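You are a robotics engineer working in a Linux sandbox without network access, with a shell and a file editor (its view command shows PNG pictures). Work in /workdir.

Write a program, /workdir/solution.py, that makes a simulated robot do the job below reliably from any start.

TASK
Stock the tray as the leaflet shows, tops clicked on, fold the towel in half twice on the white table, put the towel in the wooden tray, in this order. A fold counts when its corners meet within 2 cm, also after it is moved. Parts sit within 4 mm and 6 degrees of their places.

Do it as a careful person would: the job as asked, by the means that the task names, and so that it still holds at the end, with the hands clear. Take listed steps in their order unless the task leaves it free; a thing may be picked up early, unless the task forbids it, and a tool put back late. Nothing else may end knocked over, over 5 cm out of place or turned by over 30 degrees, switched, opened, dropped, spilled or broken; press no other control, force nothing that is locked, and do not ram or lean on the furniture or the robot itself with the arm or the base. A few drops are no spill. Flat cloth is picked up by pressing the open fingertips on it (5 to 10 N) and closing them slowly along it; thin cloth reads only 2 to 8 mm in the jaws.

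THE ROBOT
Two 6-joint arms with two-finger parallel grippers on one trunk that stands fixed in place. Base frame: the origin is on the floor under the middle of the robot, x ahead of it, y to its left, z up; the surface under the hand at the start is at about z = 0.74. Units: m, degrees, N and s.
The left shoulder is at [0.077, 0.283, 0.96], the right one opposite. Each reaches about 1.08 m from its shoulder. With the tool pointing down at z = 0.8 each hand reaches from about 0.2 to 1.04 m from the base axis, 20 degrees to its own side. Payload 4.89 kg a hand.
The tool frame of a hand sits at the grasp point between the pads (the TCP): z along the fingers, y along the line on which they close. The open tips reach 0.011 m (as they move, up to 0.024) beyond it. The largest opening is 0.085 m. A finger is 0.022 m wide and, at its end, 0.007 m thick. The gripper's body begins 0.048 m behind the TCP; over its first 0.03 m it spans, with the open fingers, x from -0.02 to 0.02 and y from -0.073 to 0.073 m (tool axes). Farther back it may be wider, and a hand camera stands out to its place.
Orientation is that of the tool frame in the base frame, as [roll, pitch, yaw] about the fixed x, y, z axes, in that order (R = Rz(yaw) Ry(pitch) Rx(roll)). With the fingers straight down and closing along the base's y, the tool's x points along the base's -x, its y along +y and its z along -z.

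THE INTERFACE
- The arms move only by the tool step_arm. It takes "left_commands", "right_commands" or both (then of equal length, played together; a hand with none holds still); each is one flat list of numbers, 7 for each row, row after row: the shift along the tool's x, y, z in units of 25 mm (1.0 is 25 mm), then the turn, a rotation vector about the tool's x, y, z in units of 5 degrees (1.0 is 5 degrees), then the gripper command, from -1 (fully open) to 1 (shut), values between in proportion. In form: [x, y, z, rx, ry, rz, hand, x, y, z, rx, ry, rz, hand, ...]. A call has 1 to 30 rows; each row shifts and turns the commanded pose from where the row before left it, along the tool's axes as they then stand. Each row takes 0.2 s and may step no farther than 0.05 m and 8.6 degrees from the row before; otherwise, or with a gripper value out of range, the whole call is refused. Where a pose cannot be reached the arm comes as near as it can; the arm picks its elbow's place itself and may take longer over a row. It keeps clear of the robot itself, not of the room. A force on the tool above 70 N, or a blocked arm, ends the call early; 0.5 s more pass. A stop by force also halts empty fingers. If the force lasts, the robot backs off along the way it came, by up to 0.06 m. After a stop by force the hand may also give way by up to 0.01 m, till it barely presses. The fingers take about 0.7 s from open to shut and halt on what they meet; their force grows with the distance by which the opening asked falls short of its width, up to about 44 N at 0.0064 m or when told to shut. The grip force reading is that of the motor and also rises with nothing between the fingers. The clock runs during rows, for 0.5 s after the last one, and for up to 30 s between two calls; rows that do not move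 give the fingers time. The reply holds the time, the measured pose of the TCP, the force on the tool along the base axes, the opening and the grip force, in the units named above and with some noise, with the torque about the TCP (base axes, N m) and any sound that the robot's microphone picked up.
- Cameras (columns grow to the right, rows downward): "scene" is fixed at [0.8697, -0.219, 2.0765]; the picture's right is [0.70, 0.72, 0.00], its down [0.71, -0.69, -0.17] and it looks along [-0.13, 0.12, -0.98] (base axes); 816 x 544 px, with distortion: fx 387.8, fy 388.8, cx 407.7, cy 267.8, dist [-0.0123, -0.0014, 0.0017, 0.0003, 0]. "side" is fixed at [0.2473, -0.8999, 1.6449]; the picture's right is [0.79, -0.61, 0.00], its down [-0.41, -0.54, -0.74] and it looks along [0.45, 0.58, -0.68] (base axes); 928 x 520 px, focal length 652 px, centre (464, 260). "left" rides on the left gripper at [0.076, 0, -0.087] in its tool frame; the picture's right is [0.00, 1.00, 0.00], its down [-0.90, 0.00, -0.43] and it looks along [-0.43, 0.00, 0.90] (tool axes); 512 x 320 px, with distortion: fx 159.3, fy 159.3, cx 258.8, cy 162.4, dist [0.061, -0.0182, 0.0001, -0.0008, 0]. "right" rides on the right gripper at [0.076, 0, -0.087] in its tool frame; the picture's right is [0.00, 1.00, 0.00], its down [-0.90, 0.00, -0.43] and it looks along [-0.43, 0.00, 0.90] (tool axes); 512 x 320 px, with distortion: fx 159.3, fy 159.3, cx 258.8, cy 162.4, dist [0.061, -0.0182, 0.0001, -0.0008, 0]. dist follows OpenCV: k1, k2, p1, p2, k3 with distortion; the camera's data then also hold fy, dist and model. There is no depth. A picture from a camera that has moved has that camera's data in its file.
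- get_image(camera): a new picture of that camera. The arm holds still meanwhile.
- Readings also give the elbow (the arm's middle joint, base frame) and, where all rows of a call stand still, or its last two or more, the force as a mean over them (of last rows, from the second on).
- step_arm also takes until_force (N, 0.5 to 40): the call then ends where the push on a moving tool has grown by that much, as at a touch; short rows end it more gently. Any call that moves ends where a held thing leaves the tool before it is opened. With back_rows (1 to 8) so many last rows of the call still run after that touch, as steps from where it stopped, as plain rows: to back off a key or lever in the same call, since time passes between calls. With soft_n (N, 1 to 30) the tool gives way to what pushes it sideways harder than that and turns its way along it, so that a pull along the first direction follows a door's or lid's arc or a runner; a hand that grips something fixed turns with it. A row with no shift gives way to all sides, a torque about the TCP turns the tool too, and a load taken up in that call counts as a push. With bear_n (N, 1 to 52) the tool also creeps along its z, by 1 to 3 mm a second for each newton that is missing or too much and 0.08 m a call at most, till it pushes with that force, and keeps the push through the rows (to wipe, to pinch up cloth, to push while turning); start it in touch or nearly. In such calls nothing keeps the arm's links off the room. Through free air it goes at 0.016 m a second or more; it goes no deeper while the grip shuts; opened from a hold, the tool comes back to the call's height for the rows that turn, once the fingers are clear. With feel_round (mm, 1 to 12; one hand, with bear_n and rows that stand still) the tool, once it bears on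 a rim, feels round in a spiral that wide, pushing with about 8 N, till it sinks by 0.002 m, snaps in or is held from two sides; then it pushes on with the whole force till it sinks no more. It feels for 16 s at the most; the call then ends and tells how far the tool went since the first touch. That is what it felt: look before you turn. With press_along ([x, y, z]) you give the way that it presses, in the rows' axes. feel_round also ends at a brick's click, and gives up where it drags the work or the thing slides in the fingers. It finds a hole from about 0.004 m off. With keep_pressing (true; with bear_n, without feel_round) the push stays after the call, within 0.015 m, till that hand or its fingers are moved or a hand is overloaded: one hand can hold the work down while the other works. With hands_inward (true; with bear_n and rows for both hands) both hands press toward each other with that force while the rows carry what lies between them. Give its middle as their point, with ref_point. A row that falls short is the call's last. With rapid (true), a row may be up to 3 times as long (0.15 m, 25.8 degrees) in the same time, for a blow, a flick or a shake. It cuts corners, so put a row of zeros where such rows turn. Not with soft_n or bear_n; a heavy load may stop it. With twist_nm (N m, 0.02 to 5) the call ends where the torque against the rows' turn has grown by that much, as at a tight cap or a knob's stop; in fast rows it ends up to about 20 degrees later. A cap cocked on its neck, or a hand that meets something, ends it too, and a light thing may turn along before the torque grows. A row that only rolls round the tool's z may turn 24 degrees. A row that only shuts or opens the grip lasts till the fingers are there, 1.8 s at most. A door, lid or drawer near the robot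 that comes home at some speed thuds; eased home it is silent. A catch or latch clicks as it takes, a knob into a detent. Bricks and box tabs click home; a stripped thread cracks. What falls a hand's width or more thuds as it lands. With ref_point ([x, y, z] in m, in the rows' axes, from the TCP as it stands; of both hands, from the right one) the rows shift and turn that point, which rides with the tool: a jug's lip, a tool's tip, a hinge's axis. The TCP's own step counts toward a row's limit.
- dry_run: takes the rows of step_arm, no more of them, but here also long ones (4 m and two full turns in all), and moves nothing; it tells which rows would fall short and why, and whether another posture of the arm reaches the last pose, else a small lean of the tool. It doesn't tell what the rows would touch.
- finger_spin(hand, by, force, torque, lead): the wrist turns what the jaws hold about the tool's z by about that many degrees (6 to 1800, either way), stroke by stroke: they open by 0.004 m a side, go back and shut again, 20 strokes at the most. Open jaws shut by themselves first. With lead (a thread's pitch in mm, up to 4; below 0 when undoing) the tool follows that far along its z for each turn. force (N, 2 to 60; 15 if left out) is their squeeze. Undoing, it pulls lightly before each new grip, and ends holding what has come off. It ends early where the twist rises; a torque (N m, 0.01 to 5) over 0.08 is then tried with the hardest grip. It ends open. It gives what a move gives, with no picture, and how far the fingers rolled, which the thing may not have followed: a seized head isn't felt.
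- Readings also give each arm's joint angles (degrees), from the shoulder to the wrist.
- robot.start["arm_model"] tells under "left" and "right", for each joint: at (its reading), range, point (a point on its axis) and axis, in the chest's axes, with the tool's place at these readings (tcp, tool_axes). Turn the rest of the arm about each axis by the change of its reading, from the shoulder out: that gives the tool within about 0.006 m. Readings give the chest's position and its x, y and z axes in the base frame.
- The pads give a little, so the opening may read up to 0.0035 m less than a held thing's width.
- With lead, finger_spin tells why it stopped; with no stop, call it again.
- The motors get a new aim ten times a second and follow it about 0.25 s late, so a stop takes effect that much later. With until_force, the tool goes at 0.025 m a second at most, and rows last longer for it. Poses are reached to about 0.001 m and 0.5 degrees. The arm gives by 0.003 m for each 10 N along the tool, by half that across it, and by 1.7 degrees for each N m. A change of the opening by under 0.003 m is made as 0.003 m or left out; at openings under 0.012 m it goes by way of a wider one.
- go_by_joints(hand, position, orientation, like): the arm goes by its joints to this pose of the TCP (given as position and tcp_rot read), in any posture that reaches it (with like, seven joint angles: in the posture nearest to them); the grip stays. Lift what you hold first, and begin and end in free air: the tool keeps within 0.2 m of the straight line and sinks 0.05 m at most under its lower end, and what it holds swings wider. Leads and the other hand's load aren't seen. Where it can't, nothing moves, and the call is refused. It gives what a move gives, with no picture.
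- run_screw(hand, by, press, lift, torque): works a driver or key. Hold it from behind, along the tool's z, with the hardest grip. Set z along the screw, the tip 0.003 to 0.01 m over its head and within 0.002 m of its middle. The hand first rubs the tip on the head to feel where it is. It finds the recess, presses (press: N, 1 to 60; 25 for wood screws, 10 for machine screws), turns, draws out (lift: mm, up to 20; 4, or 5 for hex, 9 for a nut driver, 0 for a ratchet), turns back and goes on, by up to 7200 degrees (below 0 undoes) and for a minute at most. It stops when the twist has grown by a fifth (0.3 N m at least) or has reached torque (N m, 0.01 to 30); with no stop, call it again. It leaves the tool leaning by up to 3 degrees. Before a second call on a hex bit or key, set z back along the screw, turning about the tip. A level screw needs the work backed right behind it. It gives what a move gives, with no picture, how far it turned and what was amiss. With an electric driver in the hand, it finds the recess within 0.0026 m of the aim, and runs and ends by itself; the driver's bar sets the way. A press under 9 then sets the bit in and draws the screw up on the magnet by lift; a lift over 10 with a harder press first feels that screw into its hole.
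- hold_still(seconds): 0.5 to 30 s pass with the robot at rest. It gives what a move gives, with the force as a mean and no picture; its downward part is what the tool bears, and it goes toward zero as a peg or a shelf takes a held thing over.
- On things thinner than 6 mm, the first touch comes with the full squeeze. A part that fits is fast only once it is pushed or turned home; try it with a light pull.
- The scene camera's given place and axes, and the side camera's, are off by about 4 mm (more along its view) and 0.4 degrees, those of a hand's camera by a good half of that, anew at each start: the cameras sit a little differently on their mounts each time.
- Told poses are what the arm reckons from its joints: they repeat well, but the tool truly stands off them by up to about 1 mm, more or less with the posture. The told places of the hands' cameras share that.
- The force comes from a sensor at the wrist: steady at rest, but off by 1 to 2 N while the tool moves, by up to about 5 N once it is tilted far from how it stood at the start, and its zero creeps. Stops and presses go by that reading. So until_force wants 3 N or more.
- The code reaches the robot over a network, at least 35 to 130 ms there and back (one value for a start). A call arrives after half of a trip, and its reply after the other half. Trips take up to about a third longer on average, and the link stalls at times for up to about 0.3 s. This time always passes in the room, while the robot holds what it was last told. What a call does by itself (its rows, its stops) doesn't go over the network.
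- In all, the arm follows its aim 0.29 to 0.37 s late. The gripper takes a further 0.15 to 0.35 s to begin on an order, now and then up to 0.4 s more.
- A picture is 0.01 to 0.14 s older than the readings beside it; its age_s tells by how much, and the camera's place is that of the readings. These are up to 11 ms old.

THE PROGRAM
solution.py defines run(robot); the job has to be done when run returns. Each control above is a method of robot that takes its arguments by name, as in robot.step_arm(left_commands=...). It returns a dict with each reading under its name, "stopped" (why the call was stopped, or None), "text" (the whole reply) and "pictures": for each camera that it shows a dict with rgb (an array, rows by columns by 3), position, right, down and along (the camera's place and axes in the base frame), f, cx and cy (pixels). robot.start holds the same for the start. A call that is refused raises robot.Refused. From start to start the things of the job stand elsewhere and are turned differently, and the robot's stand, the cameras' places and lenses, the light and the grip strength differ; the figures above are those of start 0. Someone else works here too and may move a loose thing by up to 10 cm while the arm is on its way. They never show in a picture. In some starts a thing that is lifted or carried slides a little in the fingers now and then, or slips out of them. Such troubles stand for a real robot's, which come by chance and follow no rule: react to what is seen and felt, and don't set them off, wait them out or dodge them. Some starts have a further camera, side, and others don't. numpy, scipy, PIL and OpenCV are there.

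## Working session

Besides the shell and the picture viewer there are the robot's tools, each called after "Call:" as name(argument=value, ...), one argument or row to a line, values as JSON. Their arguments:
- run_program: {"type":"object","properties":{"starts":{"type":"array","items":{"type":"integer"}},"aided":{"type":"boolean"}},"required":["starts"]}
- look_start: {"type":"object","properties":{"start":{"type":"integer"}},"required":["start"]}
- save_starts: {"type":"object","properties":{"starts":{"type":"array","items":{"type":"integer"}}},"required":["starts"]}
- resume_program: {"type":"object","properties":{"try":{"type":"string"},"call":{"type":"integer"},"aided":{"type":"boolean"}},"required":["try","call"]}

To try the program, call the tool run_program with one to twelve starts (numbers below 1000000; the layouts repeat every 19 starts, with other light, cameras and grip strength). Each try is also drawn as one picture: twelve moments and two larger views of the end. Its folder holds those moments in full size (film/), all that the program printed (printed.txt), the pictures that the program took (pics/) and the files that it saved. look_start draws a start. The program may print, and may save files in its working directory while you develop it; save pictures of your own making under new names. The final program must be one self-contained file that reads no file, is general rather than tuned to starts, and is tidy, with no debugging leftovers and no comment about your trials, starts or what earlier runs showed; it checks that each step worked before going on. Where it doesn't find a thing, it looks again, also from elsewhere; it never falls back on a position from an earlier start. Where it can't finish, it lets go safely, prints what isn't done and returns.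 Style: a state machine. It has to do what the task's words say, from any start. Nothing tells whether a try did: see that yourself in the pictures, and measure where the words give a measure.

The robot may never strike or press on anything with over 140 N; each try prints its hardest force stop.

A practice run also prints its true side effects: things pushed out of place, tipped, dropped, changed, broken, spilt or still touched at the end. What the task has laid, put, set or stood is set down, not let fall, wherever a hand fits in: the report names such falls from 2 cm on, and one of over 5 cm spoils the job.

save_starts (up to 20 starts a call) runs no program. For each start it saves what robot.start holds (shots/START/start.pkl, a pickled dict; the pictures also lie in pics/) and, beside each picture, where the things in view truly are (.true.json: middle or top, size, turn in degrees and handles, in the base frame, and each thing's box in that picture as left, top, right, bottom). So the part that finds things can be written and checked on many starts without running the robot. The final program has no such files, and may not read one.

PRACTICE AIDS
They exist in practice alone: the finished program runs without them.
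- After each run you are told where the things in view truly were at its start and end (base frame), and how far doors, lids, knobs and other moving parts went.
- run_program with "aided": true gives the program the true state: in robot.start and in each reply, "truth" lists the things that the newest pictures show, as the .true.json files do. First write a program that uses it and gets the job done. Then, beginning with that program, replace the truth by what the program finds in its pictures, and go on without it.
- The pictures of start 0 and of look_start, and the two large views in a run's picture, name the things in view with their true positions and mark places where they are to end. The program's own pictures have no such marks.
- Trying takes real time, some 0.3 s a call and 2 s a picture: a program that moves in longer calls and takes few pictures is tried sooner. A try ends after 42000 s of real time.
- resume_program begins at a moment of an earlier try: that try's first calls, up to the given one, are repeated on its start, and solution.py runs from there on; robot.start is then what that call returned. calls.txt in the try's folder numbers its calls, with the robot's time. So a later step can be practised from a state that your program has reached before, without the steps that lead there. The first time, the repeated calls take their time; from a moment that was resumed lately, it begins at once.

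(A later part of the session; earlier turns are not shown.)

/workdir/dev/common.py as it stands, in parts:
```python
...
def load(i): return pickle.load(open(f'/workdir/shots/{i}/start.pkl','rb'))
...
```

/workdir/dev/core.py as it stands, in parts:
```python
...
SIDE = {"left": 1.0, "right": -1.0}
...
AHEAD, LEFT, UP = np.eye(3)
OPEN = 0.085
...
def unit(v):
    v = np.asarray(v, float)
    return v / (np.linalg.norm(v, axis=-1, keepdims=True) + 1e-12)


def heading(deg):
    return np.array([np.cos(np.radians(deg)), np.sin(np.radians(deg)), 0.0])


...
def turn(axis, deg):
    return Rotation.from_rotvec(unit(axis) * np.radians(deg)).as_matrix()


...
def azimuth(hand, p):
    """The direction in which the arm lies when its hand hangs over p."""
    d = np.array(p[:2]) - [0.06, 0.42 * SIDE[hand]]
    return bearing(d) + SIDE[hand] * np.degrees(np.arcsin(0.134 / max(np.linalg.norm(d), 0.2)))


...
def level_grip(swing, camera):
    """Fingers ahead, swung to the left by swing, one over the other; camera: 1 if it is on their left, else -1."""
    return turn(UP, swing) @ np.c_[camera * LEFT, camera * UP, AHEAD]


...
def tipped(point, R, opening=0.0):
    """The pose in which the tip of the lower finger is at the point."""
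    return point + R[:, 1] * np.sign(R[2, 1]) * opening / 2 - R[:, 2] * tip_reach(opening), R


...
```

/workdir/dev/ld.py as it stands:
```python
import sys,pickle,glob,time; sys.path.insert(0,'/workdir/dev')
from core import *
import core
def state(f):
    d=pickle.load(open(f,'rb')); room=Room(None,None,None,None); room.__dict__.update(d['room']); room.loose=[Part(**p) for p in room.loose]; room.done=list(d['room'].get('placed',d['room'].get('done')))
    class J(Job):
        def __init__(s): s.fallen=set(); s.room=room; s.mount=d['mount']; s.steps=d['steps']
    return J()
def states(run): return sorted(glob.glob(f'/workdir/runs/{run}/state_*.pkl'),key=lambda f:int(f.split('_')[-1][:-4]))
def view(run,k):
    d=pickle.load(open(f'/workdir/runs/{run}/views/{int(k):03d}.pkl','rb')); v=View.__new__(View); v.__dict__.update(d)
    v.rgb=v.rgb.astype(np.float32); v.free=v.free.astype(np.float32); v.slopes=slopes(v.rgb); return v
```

```bash
cd /workdir && python - <<'E'
import pickle,sys
sys.path.insert(0,'dev')
from core import *
d=pickle.load(open('runs/020_start0/dry.pkl','rb'))
texts=[t for *_,t in d if 'every row' not in t]
print(texts[0]); print(texts[20]); print(texts[-1])
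rows=[]
for hand,y,x,swing,dip,z,text in d:
    p,R=tipped(np.array([x,y,z]), turn(LEFT,dip)@level_grip(-swing*SIDE[hand],SIDE[hand]),OPEN)
    side=SIDE[hand]
    base, flange = np.array([0.06, 0.42 * side, 0.96]), p - 0.242 * R[:, 2]
    out = heading(azimuth(hand, flange)); across = np.array([-out[1], out[0], 0.0])
    link = unit(np.cross(R[:, 2], across)); wrist = flange - 0.1 * link
    xx, zz = (wrist - base) @ out, wrist[2] - base[2]
    elbow = np.arccos(np.clip((xx * xx + zz * zz - 0.425 ** 2 - 0.392 ** 2) / (2 * 0.425 * 0.392), -1, 1))
    shoulder = np.arctan2(xx, zz) - np.arctan2(0.392 * np.sin(elbow), 0.425 + 0.392 * np.cos(elbow))
    rows.append((np.degrees(elbow),'every row' in text,hand,y,x,swing,dip,np.degrees(shoulder),flange[0], text[-150:]))
rows.sort()
for r in rows:
    if 140<r[0]<160 : print(round(r[0],1),r[1],*r[2:7],round(r[7]),round(r[8],3), '' if r[1] else r[9][-60:].replace('\n',' ')) if not r[1] or r[0]>146 else 0
print(min(r[0] for r in rows if not r[1]), max(r[0] for r in rows if r[1]))
E
```

```text
left hand would fall short: row 2 (row 2: the arm would meet the robot's body; short by 0.007 m and 0.0 degrees; no clear posture reaches the last pose from here; it does with the tool turned by [2.0, 14.0, -3.0] degrees about the base axes)
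left hand would fall short: row 2 (row 2: the arm would meet the robot's body; short by 0.072 m and 0.0 degrees; no clear posture reaches the last pose from here; it does with the tool turned by [9.0, 11.0, 5.0] degrees about the base axes)
right hand would fall short: row 2 (row 2: the arm would meet the robot's body; short by 0.004 m and 0.0 degrees; no clear posture reaches the last pose from here; it does with the tool turned by [-11.0, 0.0, -10.0] degrees about the base axes)
144.0 False left 0.06 0.344 15 50 49 0.219 ool turned by [2.0, 14.0, -3.0] degrees about the base axes)
144.0 False right -0.06 0.344 15 50 49 0.219 l turned by [-11.0, 0.0, -10.0] degrees about the base axes)
146.2 True right -0.16 0.394 0 50 47 0.264 
146.2 True left 0.15 0.379 0 54 43 0.265 
146.3 True left 0.15 0.394 8 62 39 0.314 
146.5 True left 0.15 0.379 0 50 47 0.249 
146.6 True left 0.11 0.379 15 58 44 0.286 
146.6 True right -0.11 0.379 15 58 44 0.286 
146.8 True right -0.16 0.379 0 58 40 0.281 
147.0 True left 0.11 0.344 8 62 39 0.264 
147.0 True right -0.11 0.344 8 62 39 0.264 
147.0 True left 0.11 0.379 15 54 48 0.27 
147.0 True right -0.11 0.379 15 54 48 0.27 
147.1 True left 0.11 0.379 15 50 51 0.254 
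147.1 True right -0.11 0.379 15 50 51 0.254 
147.2 True left 0.15 0.394 8 58 42 0.297 
147.3 True right -0.16 0.394 8 62 39 0.314 
147.4 True right -0.16 0.379 0 54 44 0.265 
147.6 True left 0.11 0.344 8 58 42 0.247 
147.6 True right -0.11 0.344 8 58 42 0.247 
147.6 True right -0.16 0.379 0 50 47 0.249 
147.7 True left 0.15 0.394 8 54 46 0.281 
147.8 True left 0.11 0.344 8 50 49 0.216 
147.8 True right -0.11 0.344 8 50 49 0.216 
147.9 True left 0.11 0.344 8 54 45 0.231 
147.9 True right -0.11 0.344 8 54 45 0.231 
148.0 True left 0.15 0.379 8 62 39 0.299 
148.0 True left 0.15 0.394 8 50 50 0.266 
148.2 True right -0.16 0.394 8 58 43 0.297 
148.3 True left 0.15 0.344 0 62 37 0.263 
148.4 True left 0.2 0.394 0 62 38 0.313 
148.5 True left 0.15 0.394 15 62 42 0.317 
148.8 True left 0.15 0.379 8 58 43 0.282 
148.8 True right -0.16 0.394 8 54 46 0.281 
149.0 True right -0.16 0.394 8 50 50 0.266 
149.0 True right -0.16 0.379 8 62 40 0.299 
149.1 True left 0.15 0.344 0 58 40 0.246 
149.3 True left 0.15 0.379 8 54 46 0.266 
149.3 True left 0.15 0.394 15 58 45 0.301 
149.4 True left 0.2 0.394 0 58 42 0.296 
149.4 True left 0.15 0.379 8 50 50 0.251 
149.5 True right -0.16 0.394 15 62 42 0.317 
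149.5 True left 0.15 0.344 0 54 44 0.23 
149.5 True right -0.16 0.344 0 62 38 0.263 
149.5 True left 0.15 0.344 0 50 48 0.214 
149.6 True left 0.11 0.344 15 62 42 0.267 
149.6 True right -0.11 0.344 15 62 42 0.267 
149.8 True left 0.15 0.394 15 54 49 0.285 
149.9 True right -0.16 0.379 8 58 43 0.282 
150.0 True left 0.15 0.394 15 50 53 0.269 
150.0 True left 0.2 0.394 0 54 46 0.28 
150.1 True left 0.11 0.344 15 58 46 0.251 
150.1 True right -0.11 0.344 15 58 46 0.251 
150.1 False left 0.11 0.344 15 50 53 0.219 ool turned by [2.0, 14.0, -3.0] degrees about the base axes)
150.1 False right -0.11 0.344 15 50 53 0.219 l turned by [-11.0, 0.0, -10.0] degrees about the base axes)
150.2 True left 0.2 0.379 0 62 38 0.298 
150.2 True left 0.15 0.379 15 62 42 0.302 
150.3 True right -0.16 0.344 0 58 41 0.246 
150.3 True left 0.11 0.344 15 54 49 0.235 
150.3 True right -0.11 0.344 15 54 49 0.235 
150.3 True right -0.16 0.394 15 58 46 0.301 
150.3 True left 0.2 0.394 0 50 50 0.264 
150.4 True right -0.16 0.379 8 54 47 0.266 
150.5 True right -0.16 0.379 8 50 51 0.251 
150.7 True right -0.16 0.344 0 54 45 0.23 
150.7 True right -0.16 0.344 0 50 49 0.214 
150.8 True right -0.16 0.394 15 54 50 0.285 
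151.0 True right -0.16 0.394 15 50 54 0.269 
151.0 True left 0.15 0.379 15 58 46 0.286 
151.1 True left 0.2 0.379 0 58 42 0.281 
151.2 True left 0.2 0.394 8 62 40 0.314 
151.3 True right -0.16 0.379 15 62 43 0.302 
151.4 True left 0.15 0.379 15 54 50 0.27 
151.5 False left 0.15 0.379 15 50 55 0.254 ool turned by [2.0, 14.0, -3.0] degrees about the base axes)
151.7 True left 0.2 0.379 0 54 46 0.265 
151.7 True left 0.15 0.344 8 62 41 0.264 
151.9 True left 0.2 0.379 0 50 51 0.249 
152.0 True right -0.16 0.379 15 58 47 0.286 
152.2 True left 0.2 0.394 8 58 44 0.297 
152.3 True left 0.15 0.344 8 58 44 0.247 
152.5 True right -0.16 0.379 15 54 51 0.27 
152.5 False right -0.16 0.379 15 50 56 0.254 ol turned by [3.0, -14.0, -3.0] degrees about the base axes)
152.5 True left 0.15 0.344 8 50 53 0.216 
152.6 True left 0.245 0.394 0 62 40 0.313 
152.6 True left 0.15 0.344 8 54 49 0.231 
152.8 True left 0.2 0.394 8 54 49 0.281 
152.9 True right -0.16 0.344 8 62 41 0.264 
153.0 True left 0.2 0.394 8 50 54 0.266 
153.1 True left 0.2 0.379 8 62 41 0.299 
153.2 True left 0.2 0.394 15 62 43 0.317 
153.5 True right -0.16 0.344 8 58 45 0.247 
153.6 True left 0.245 0.394 0 58 44 0.296 
153.7 True right -0.16 0.344 8 50 54 0.216 
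153.8 True right -0.16 0.344 8 54 50 0.231 
154.0 True left 0.2 0.379 8 58 46 0.282 
154.1 True left 0.2 0.344 0 62 40 0.263 
154.1 True left 0.2 0.394 15 58 48 0.301 
154.2 True left 0.15 0.344 15 62 45 0.267 
154.3 True left 0.245 0.394 0 54 49 0.28 
154.5 True left 0.245 0.379 0 62 41 0.298 
154.5 True left 0.2 0.379 8 54 51 0.266 
154.6 False left 0.245 0.394 0 50 54 0.264 tool turned by [0.0, 15.0, 0.0] degrees about the base axes)
154.6 False left 0.2 0.379 8 50 56 0.251 ool turned by [1.0, 15.0, -2.0] degrees about the base axes)
154.7 False left 0.15 0.344 15 50 58 0.219 ool turned by [2.0, 14.0, -3.0] degrees about the base axes)
154.7 True left 0.2 0.394 15 54 53 0.285 
154.7 True left 0.15 0.344 15 58 49 0.251 
154.8 True left 0.2 0.344 0 58 44 0.246 
154.9 False left 0.2 0.394 15 50 58 0.269 ool turned by [2.0, 14.0, -3.0] degrees about the base axes)
154.9 True left 0.15 0.344 15 54 54 0.235 
155.1 True left 0.245 0.394 8 62 42 0.314 
155.1 True left 0.2 0.379 15 62 44 0.302 
155.1 False left 0.2 0.344 0 50 54 0.214 tool turned by [0.0, 15.0, 0.0] degrees about the base axes)
155.2 True left 0.2 0.344 0 54 49 0.23 
155.3 True right -0.16 0.344 15 62 45 0.267 
155.5 True left 0.245 0.379 0 58 46 0.281 
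155.8 False right -0.16 0.344 15 50 60 0.219 ol turned by [3.0, -14.0, -3.0] degrees about the base axes)
155.8 True right -0.16 0.344 15 58 50 0.251 
156.0 True left 0.2 0.379 15 58 49 0.286 
156.0 False right -0.16 0.344 15 54 55 0.235 ol turned by [2.0, -14.0, -3.0] degrees about the base axes)
156.0 True left 0.245 0.379 0 54 51 0.265 
156.2 False left 0.245 0.379 0 50 57 0.249 tool turned by [0.0, 15.0, 0.0] degrees about the base axes)
156.2 True left 0.245 0.394 8 58 47 0.297 
156.5 False left 0.2 0.379 15 54 55 0.27 ool turned by [2.0, 14.0, -3.0] degrees about the base axes)
156.5 False left 0.2 0.379 15 50 61 0.254 ool turned by [2.0, 14.0, -3.0] degrees about the base axes)
156.8 True left 0.245 0.394 15 62 44 0.317 
156.9 False left 0.245 0.394 8 54 53 0.281 ool turned by [1.0, 15.0, -2.0] degrees about the base axes)
157.1 False left 0.245 0.394 8 50 59 0.266 ool turned by [1.0, 15.0, -2.0] degrees about the base axes)
157.2 True left 0.245 0.379 8 62 44 0.299 
157.3 True left 0.2 0.344 8 62 44 0.264 
157.9 False left 0.245 0.394 15 58 50 0.301 ool turned by [2.0, 14.0, -3.0] degrees about the base axes)
157.9 False left 0.2 0.344 8 58 50 0.247 ool turned by [1.0, 15.0, -2.0] degrees about the base axes)
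158.0 False left 0.2 0.344 8 50 61 0.216 ool turned by [1.0, 15.0, -2.0] degrees about the base axes)
158.2 False left 0.245 0.379 8 58 50 0.282 ool turned by [1.0, 15.0, -2.0] degrees about the base axes)
158.2 False left 0.2 0.344 8 54 55 0.231 ool turned by [1.0, 15.0, -2.0] degrees about the base axes)
158.6 False left 0.245 0.394 15 54 57 0.285 ool turned by [2.0, 14.0, -3.0] degrees about the base axes)
158.7 False left 0.245 0.379 8 54 56 0.266 ool turned by [1.0, 15.0, -2.0] degrees about the base axes)
158.8 True left 0.245 0.344 0 62 44 0.263 
158.8 False left 0.245 0.379 8 50 63 0.251 ool turned by [1.0, 15.0, -2.0] degrees about the base axes)
158.8 False left 0.245 0.394 15 50 64 0.269 ool turned by [2.0, 14.0, -3.0] degrees about the base axes)
159.0 False left 0.245 0.379 15 62 47 0.302 ool turned by [2.0, 14.0, -3.0] degrees about the base axes)
159.5 False left 0.2 0.344 15 62 49 0.267 ool turned by [2.0, 14.0, -3.0] degrees about the base axes)
159.5 False left 0.245 0.344 0 58 50 0.246 tool turned by [0.0, 15.0, 0.0] degrees about the base axes)
159.7 False left 0.245 0.344 0 50 63 0.214 tool turned by [0.0, 15.0, 0.0] degrees about the base axes)
159.8 False left 0.245 0.344 0 54 57 0.23 tool turned by [0.0, 15.0, 0.0] degrees about the base axes)
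160.0 False left 0.2 0.344 15 50 69 0.219 ool turned by [10.0, 10.0, 5.0] degrees about the base axes)
160.0 False left 0.245 0.379 15 58 53 0.286 ool turned by [2.0, 14.0, -3.0] degrees about the base axes)
136.24678800097183 158.79232411501718
```

```bash
cd /workdir && cat dev/mock.py; cat dev/ed.py; cat dev/build.py; cat dev/mock3.py; cat dev/le.py
```

```text
"""kinematic check of the towel states in all layouts"""
import sys,glob,json,collections; sys.path.insert(0,'/workdir/dev')
from ld import *
from t_face import joints
def layout(i):
    T={t['name']+str('top' in t):t for f in glob.glob(f'/workdir/shots/{i}/pics/*.true.json') for t in json.load(open(f))['things']}
    x0,y0=T['white tableTrue']['top'][:2]; l=T.get('leafletFalse',{'centre':[x0+.123,y0-.105],'yaw':-90})
    room=Room(np.array([x0,y0]),np.array([x0-.165,y0-.295,0]),np.array([x0-.25,y0+.415,0]),np.array([*l['centre'][:2],l['yaw']+90]))
    room.done=list(STEPS)
    return room
REC=collections.defaultdict(list)
class MRig(Rig):
    def __init__(s,job): s.job=job; s.P=dict(PARKED); s.opening=dict.fromkeys(HANDS,OPEN); s.clicks=0
    def pose(s,h): return s.P[h]
    def width(s,h): return max(s.opening[h],.002)
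    def play(s,paths,openings=None,**o):
        n=len(next(iter(paths.values()))); job=s.job
        for k in range(n):
            prev=dict(s.P)
            for h in paths: s.P[h]=paths[h][k]; s.opening[h]=float(np.broadcast_to((openings or {}).get(h,s.opening[h]),n)[k])
            S={h:np.vstack([arms(h,s.P[h]),carried(hand_spheres(s.opening[h]),s.P[h])]) for h in HANDS}
            d=between(S['left'],S['right'])
            for h in paths:
                j=joints(h,s.P[h]); j0=joints(h,prev[h]); sp=S[h]; e=job.room.table[0]-.35
                posts=job.room.posts()
                tr=job.room.tray; pts=sp[:,:3]
                g=job.room.fixed_gap(pts)
                things=(np.minimum(g,post_gap(pts,posts))-sp[:,3]).min()
                body=np.r_[0:len(sp)-len(hand_spheres(0)),len(sp)-len(hand_spheres(0))+18:len(sp)]
                table=(np.hypot(np.maximum(e-pts[:,0],0),np.maximum(pts[:,2]-.74,0))-sp[:,3])[body].min()
                step=max(abs(a-b) for a,b in zip(j[:6],j0[:6]))
                REC[job.state,h].append((job.no,j[1],j[2],j[3],j[4],j[5],j[6],things*1000,table*1000,d*1000,step))
                if np.linalg.norm(s.P[h][0]-prev[h][0])>.05 or angle_between(s.P[h][1],prev[h][1])>8.6: print('ROW TOO LONG',job.state)
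        job.time+=n*.2+.5
def arms(hand,pose):
    (p,R),side=pose,SIDE[hand]; base,flange=np.array([.06,.42*side,.96]),p-.242*R[:,2]; out=heading(azimuth(hand,flange)); across=np.array([-out[1],out[0],0.])
    link=unit(np.cross(R[:,2],across)); wrist=flange-.1*link; sh=np.radians(joints(hand,pose)[1])
    J=np.array([base+.425*(np.sin(sh)*out+np.cos(sh)*UP),wrist+.127*side*across,wrist,flange]); J=np.vstack([np.linspace(*J[:2],6),J[2:]])
    return np.c_[J,np.full(len(J),.062)]
CNT=[0]
class FC:
    def __init__(s,v,p,reach=0): s.p=np.array(p)
    points=property(lambda s: s.p[:2]+np.random.uniform(-1,1,(900,2))*[.073,.11])
    def extreme(s,o): return s.p+[0,0,0]+np.random.rand()*1e-4
    def outline(s,o): return s.p.copy()
    def corner(s,o):
        CNT[0]+=1; return Corner(s.p.copy(),(.015,.039),100*(CNT[0] in (2,3)))
    def stacked(s,o): return Corner(s.p.copy(),(.015,.039),0)
    def uppermost(s,o,n,p): return Corner(np.array(n),p,0)
    def flattened(s,o,n,p): return n
core.Cloth=FC
class M(Job):
    def __init__(s,i,first):
        s.rig=MRig(s); s.room=layout(i); s.no=i; s.steps=[]; s.held=dict.fromkeys(HANDS); s.grips={}; s.lines={}; s.holder='left'; s.rounds=s.turns=s.folds=0; s.time=0; s.first=first; s.taken={}; s.tips=0
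    def view(s,c): return None
    def stretch(s,most):
        gap=most-(.045 if s.state!='spread' else .1)
        more=(gap-apart(s.tip('left'),s.tip('right')))/2
        s.both({h:(s.rig.pose(h)[0]+more*SIDE[h]*LEFT,s.rig.pose(h)[1]) for h in HANDS}); s.lines={h:s.tip(h)[1] for h in HANDS}; return gap
def go(i,first):
    CNT[0]=0; job=M(i,first); r=job.room
    core.towel_mask=lambda chart,v,z: chart.near(r.table+[-.2,.1 if first=='left' else -.1],.08)
    def le(views,top):
        job.tips+=len(views)>1
        return at(top,top[2]-(.25 if job.rounds<2 else .5)),list(np.random.rand(3))
    core.lowest_end=le
    state=job.stocked
    while state:
        job.state=state.__name__; state=state()
    return job.time
if __name__=='__main__':
    for i in ([int(a) for a in sys.argv[1:]] or [0,1,3,7,8,16,17,18]):
        for first in HANDS:
            try: t=go(i,first)
            except Trouble as e: print(i,first,e)
    print('time',t)
    for (st,h),r in REC.items():
        r=np.array(r); f=lambda k,m: f"{r[m(r[:,k]),k]:.0f}@{r[m(r[:,k]),0]:.0f}"; a,b=np.argmin,np.argmax
        print(f"{st:12} {h[0]} sh {f(1,a):7} el {f(2,a):6} {f(2,b):7} nod {f(3,a):6} {f(3,b):7} j5 {f(4,a):6} {f(4,b):7} roll {f(5,a):8} {f(5,b):7} d {f(6,a):7} things {f(7,a):7} table {f(8,a):7} arms {f(9,a):7} step {f(10,b)}")
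def _p(f): return '/workdir/dev/src/'+(f if f.endswith('.py') else f+'.py')
def sub(f,a,b,n=1):
    p=_p(f); s=open(p).read(); assert s.count(a)>=1,(f,a); open(p,'w').write(s.replace(a,b) if n==0 else s.replace(a,b,n))
def cut(f,a,b,new):
    """replaces from the start of a to the start of b (None: end of file)"""
    p=_p(f); s=open(p).read(); i=s.index(a); j=len(s) if b is None else s.index(b,i+1); open(p,'w').write(s[:i]+new+s[j:])
import glob,sys,re
src=''.join(open(f).read() for f in sorted(glob.glob('/workdir/dev/src/*.py')))
open('/workdir/dev/core.py','w').write(src)
if 'final' not in sys.argv:
    states=sorted(set(re.findall(r'(?:return|else|=) self\.(\w+)(?=\n| if |,)',src))&set(re.findall(r'def (\w+)\(self\):',src)))
    src+=f'\nSTATES={states}\n'+open('/workdir/dev/hooks.py').read()
    for f in sys.argv[1:]: src+=open(f).read()
    print(states)
open('/workdir/solution.py','w').write(src)
"""upside-down top, everywhere"""
import sys; sys.path.insert(0,'/workdir/dev')
from ld import *
import re
class MRig(Rig):
    def __init__(s,job): s.job=job; s.P=dict(PARKED); s.opening=dict.fromkeys(HANDS,OPEN); s.clicks=0; s.w={}
    def pose(s,h): return s.P[h]
    def width(s,h): return s.opening[h] if s.opening[h]>0 else s.w.get(h,0)
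    def play(s,paths,openings=None,**o):
        job=s.job; n=0
        if 'bear_n' in o: s.clicks+=1
        for h,p in paths.items():
            n=len(p)
            if job.held[h] and n>5 and 'until_force' not in o and 'bear_n' not in o:
                S=np.array([carried(job.held[h].spheres(),q) for q in p]); low=(S[...,2]-S[...,3]).min(1)-.74; xy=S[...,:2].mean(1)
                edge=(TABLE/2-np.abs(xy-job.room.table)).min(1); far=np.linalg.norm(xy-job.seat()[:2],axis=1)>.09
                g=min(job.room.gap(carried(job.bulk(h),q)) for q in p[2:])
                if far.any(): job.out.append(f"{job.held[h].name[:3]}{h[0].upper()} n{n} h{low[far].max()*1000:.0f}/{low[far].mean()*1000:.0f} e{edge[2:].min()*1000:.0f} g{g*1000:.0f}")
                job.paths.append((xy,low))
            s.P[h]=p[-1]; s.opening[h]=float(np.broadcast_to((openings or {}).get(h,s.opening[h]),n)[-1])
        job.time+=n*.2+.5
class M(Job):
    def __init__(s,st):
        s.rig=MRig(s); s.room=st.room; s.steps=list(st.steps); s.held=dict.fromkeys(HANDS); s.taken={}; s.fallen=set(); s.time=0; s.out=[]; s.clicks=0; s.paths=[]; s.rubbed=False; s.uncovered=False
    def examine(s,hand,part,like,opening=OPEN):
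        point = part.point(part.kind.telling) if part.upright or part.name == "pourer" else part.middle()
        for k in (1,0):
            pose=s.room.lookout(hand,point,turn(UP,-50*SIDE[hand]*k)@like,opening,.125+.02*k)
        s.travel(opening,**{hand:pose}); return True
    def in_well(s,part): s.travel(0.06, right=s.room.lookout("right", part.point(part.kind.telling), tool(90), 0.06)); return True
    def lower(s,h,pose): s.rig.P[h]=pose; return 0
    def shut_on(s,h,part,grasp): s.rig.w[h]=grasp.width; Job.shut_on(s,h,part,grasp)
_way=Room.way
def way(s,hand,a,b,sp):
    if sys._getframe(1).f_code.co_name=='low_way': J.out.append('FALLBACK')
    return _way(s,hand,a,b,sp)
Room.way=way

rng=np.random.default_rng(1); runs=sys.argv[1:] or ['017_start7','017_start0','017_start9','017_start15','017_start18','017_start2']
for run in runs:
    for off in ([-.207,-.262],[-.2,-.05],[-.15,.25],[.05,.1],[-.25,-.35]):
        J=M(state(states(run)[0])); r=J.room; r.done=STEPS[:7]; J.steps=STEPS[7:]
        foot,axes=resting('top',r.ground(r.table+off),True)[-1]; r.loose=[Part('top',foot,axes)]; st=J.choose; t0=time.time(); seq=[]
        if post_gap(at(foot,TABLE_Z)[None],r.towel)<.03: continue
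        try:
            while st.__name__ not in('stocked','uncover'): seq.append(st.__name__[:4]); st=st()
        except Trouble as e: J.out.append(f'TROUBLE {st.__name__} {e}')
        print(run[4:],off,' '.join(seq),f'cpu {time.time()-t0:.0f}',' | '.join(J.out),flush=True)
"""le.py runs -> re-computes the logged lowest_end calls; prints the change"""
import sys,re; sys.path.insert(0,'/workdir/dev')
from ld import *
for run in sys.argv[1:]:
    ks=[]; out=[]
    for l in open(f'/workdir/runs/{run}/log.txt'):
        m=re.search(r'view (\d+) (left|right)',l)
        if m: ks.append(int(m.group(1)))
        m=re.search(r'lowest_end \(\[(\d+), (-?\d+), (\d+)\]',l)
        if m and len(out)<8:
            vs=[view(run,k) for k in ks[-3:]]; p,R=vs[0].poses[OTHER[vs[0].camera]]
            e,w=lowest_end(vs,p+R[:,2]*tip_reach(0))
            out.append('None' if e is None else str(np.round(e*1000-np.array(m.groups(),float)).astype(int).tolist()).replace(' ',''))
    print(run,*out)
```

```bash
cd /workdir && python - <<'E'
import pickle
d=pickle.load(open('runs/020_start0/dry.pkl','rb'))
print([t for *_,t in d if 'every row' in t][0])
E
grep -h "out of reach" runs/017_*/log.txt | cut -c1-420 | head -4; grep -h "leant" runs/017_*/log.txt | cut -c1-420 | head -3;  grep -c "out of reach" runs/017_*/log.txt; grep -h "out of reach" runs/01[3-7]_*/log.txt | grep -o "\['.*" | sed 's/[0-9.]\+/N/g' | sort | uniq -c | sort -rn | head
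```

```text
every row is in reach
[1128|691|c336]     step_arm 4  L [372.6, 120.1, 748.7] F[-3.0, 0.3, 1.2] w85.3 R [372.0, -91.3, 749.1] F[-0.1, 1.8, 3.1] w85.3 ["left hand out of reach, approached as far as the arm can: row 3 (row 3: the arm would meet the robot's body; short by 0.011 m and 0.0 degrees)", "right hand out of reach, approached as far as the arm can: row 3 (row 3: the arm would meet the robot's body; short by 0.011 m and 0.0 degrees)"
[1214|733|c361]     step_arm 4  L [372.5, 124.7, 749.2] F[-2.6, 0.4, 1.8] w85.3 R [374.0, -88.7, 749.3] F[-0.5, 2.8, 3.5] w84.7 ["left hand out of reach, approached as far as the arm can: row 3 (row 3: the arm would meet the robot's body; short by 0.011 m and 0.0 degrees)", "right hand out of reach, approached as far as the arm can: row 3 (row 3: the arm would meet the robot's body; short by 0.01 m and 0.0 degrees)"]
[1266|762|c379]     step_arm 4  L [373.7, 121.0, 748.9] F[-3.1, 0.1, 1.3] w85.3 R [374.0, -93.3, 748.8] F[-0.2, 1.2, 3.4] w85.3 ["left hand out of reach, approached as far as the arm can: row 3 (row 3: the arm would meet the robot's body; short by 0.009 m and 0.0 degrees)", "right hand out of reach, approached as far as the arm can: row 3 (row 3: the arm would meet the robot's body; short by 0.01 m and 0.0 degrees)"]
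[1318|792|c397]     step_arm 4  L [371.8, 120.7, 749.0] F[-3.1, -0.1, 1.6] w85.3 R [372.5, -82.3, 748.0] F[-0.5, 2.6, 3.3] w85.3 ["left hand out of reach, approached as far as the arm can: row 3 (row 3: the arm would meet the robot's body; short by 0.011 m and 0.0 degrees)", "right hand out of reach, approached as far as the arm can: row 3 (row 3: the arm would meet the robot's body; short by 0.011 m and 0.0 degrees)
runs/017_start0/log.txt:6
runs/017_start11/log.txt:0
runs/017_start14/log.txt:1
runs/017_start15/log.txt:0
runs/017_start17/log.txt:0
runs/017_start18/log.txt:0
runs/017_start2/log.txt:0
runs/017_start4/log.txt:0
runs/017_start5/log.txt:0
runs/017_start7/log.txt:0
runs/017_start8/log.txt:6
runs/017_start9/log.txt:0
      1 ['right hand out of reach, approached as far as the arm can: row N (row N: the arm would meet the other arm; short by N m and N degrees)']
```

```bash
cd /workdir && grep -n "STATE stow" -A 24 runs/017_start9/log.txt | cut -c1-260 | head -60; cat dev/ld.py
```

```text
927:[3623|1370|c654] STATE stow []
928-[3642|1370|c655]     step_arm 15  L [706.1, 114.7, 949.9] F[0.4, -1.9, 0.0] w4.1 R [704.6, -78.9, 950.2] F[2.5, -1.4, -1.0] w4.1 
929-[3665|1374|c656]     step_arm 26  L [741.4, -267.6, 932.1] F[-1.0, -1.7, 0.9] w4.1 R [741.7, -462.5, 931.4] F[3.1, -1.7, -1.3] w4.1 
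930-[3690|1380|c657]     step_arm 21  L [615.9, -266.2, 780.6] F[-0.6, -1.5, 3.9] w4.1 R [616.5, -463.7, 779.2] F[5.1, -3.4, 0.7] w4.1 
931-[3700|1385|c658]     step_arm 4  L [628.0, -266.9, 787.3] F[-0.2, -1.3, 0.0] w29.6 R [628.4, -463.2, 786.9] F[4.3, -3.7, -0.6] w30.3 
932-[3706|1387|c659]     step_arm 3  L [595.5, -266.8, 801.2] F[0.2, -1.6, 0.6] w29.6 R [595.7, -462.9, 801.3] F[4.9, -2.9, -0.8] w30.3 
933-[3707|1388|c660]     view 171 scene
934-[3707|1388|c660]   TRUE [[88,-275,16],[76,-275,9],[74,-281,9],[88,-273,13]]
935-[3707|1388|c660] STATE check_tray []
936-[3708|1388|c661]     step_arm 4  L [595.3, -266.1, 899.6] F[0.1, -1.7, 0.5] w29.6 R [595.9, -463.0, 899.9] F[5.3, -2.8, -0.6] w30.3 
937-[3711|1390|c662]     step_arm 16  L [357.4, 419.6, 1147.7] F[-0.2, -1.1, 0.2] w29.6 
938-[3713|1393|c663]     step_arm 14  R [761.8, -365.8, 938.8] F[1.1, 0.1, 0.0] w30.3 
939-[3714|1397|c664]     view 172 right
940-[3714|1397|c664] TROUBLE in check_tray the towel does not lie folded in the tray
941-[3715|1397|c665]     step_arm 2  L [360.7, 420.0, 1150.6] F[-1.1, -0.9, 0.1] w84.7 
942-[3717|1399|c666]     step_arm 11  R [360.3, -499.5, 1151.1] F[1.6, -0.4, -0.3] w85.1 
import sys,pickle,glob,time; sys.path.insert(0,'/workdir/dev')
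from core import *
import core
def state(f):
    d=pickle.load(open(f,'rb')); room=Room(None,None,None,None); room.__dict__.update(d['room']); room.loose=[Part(**p) for p in room.loose]; room.done=list(d['room'].get('placed',d['room'].get('done')))
    class J(Job):
        def __init__(s): s.fallen=set(); s.room=room; s.mount=d['mount']; s.steps=d['steps']
    return J()
def states(run): return sorted(glob.glob(f'/workdir/runs/{run}/state_*.pkl'),key=lambda f:int(f.split('_')[-1][:-4]))
def view(run,k):
    d=pickle.load(open(f'/workdir/runs/{run}/views/{int(k):03d}.pkl','rb')); v=View.__new__(View); v.__dict__.update(d)
    v.rgb=v.rgb.astype(np.float32); v.free=v.free.astype(np.float32); v.slopes=slopes(v.rgb); return v
```

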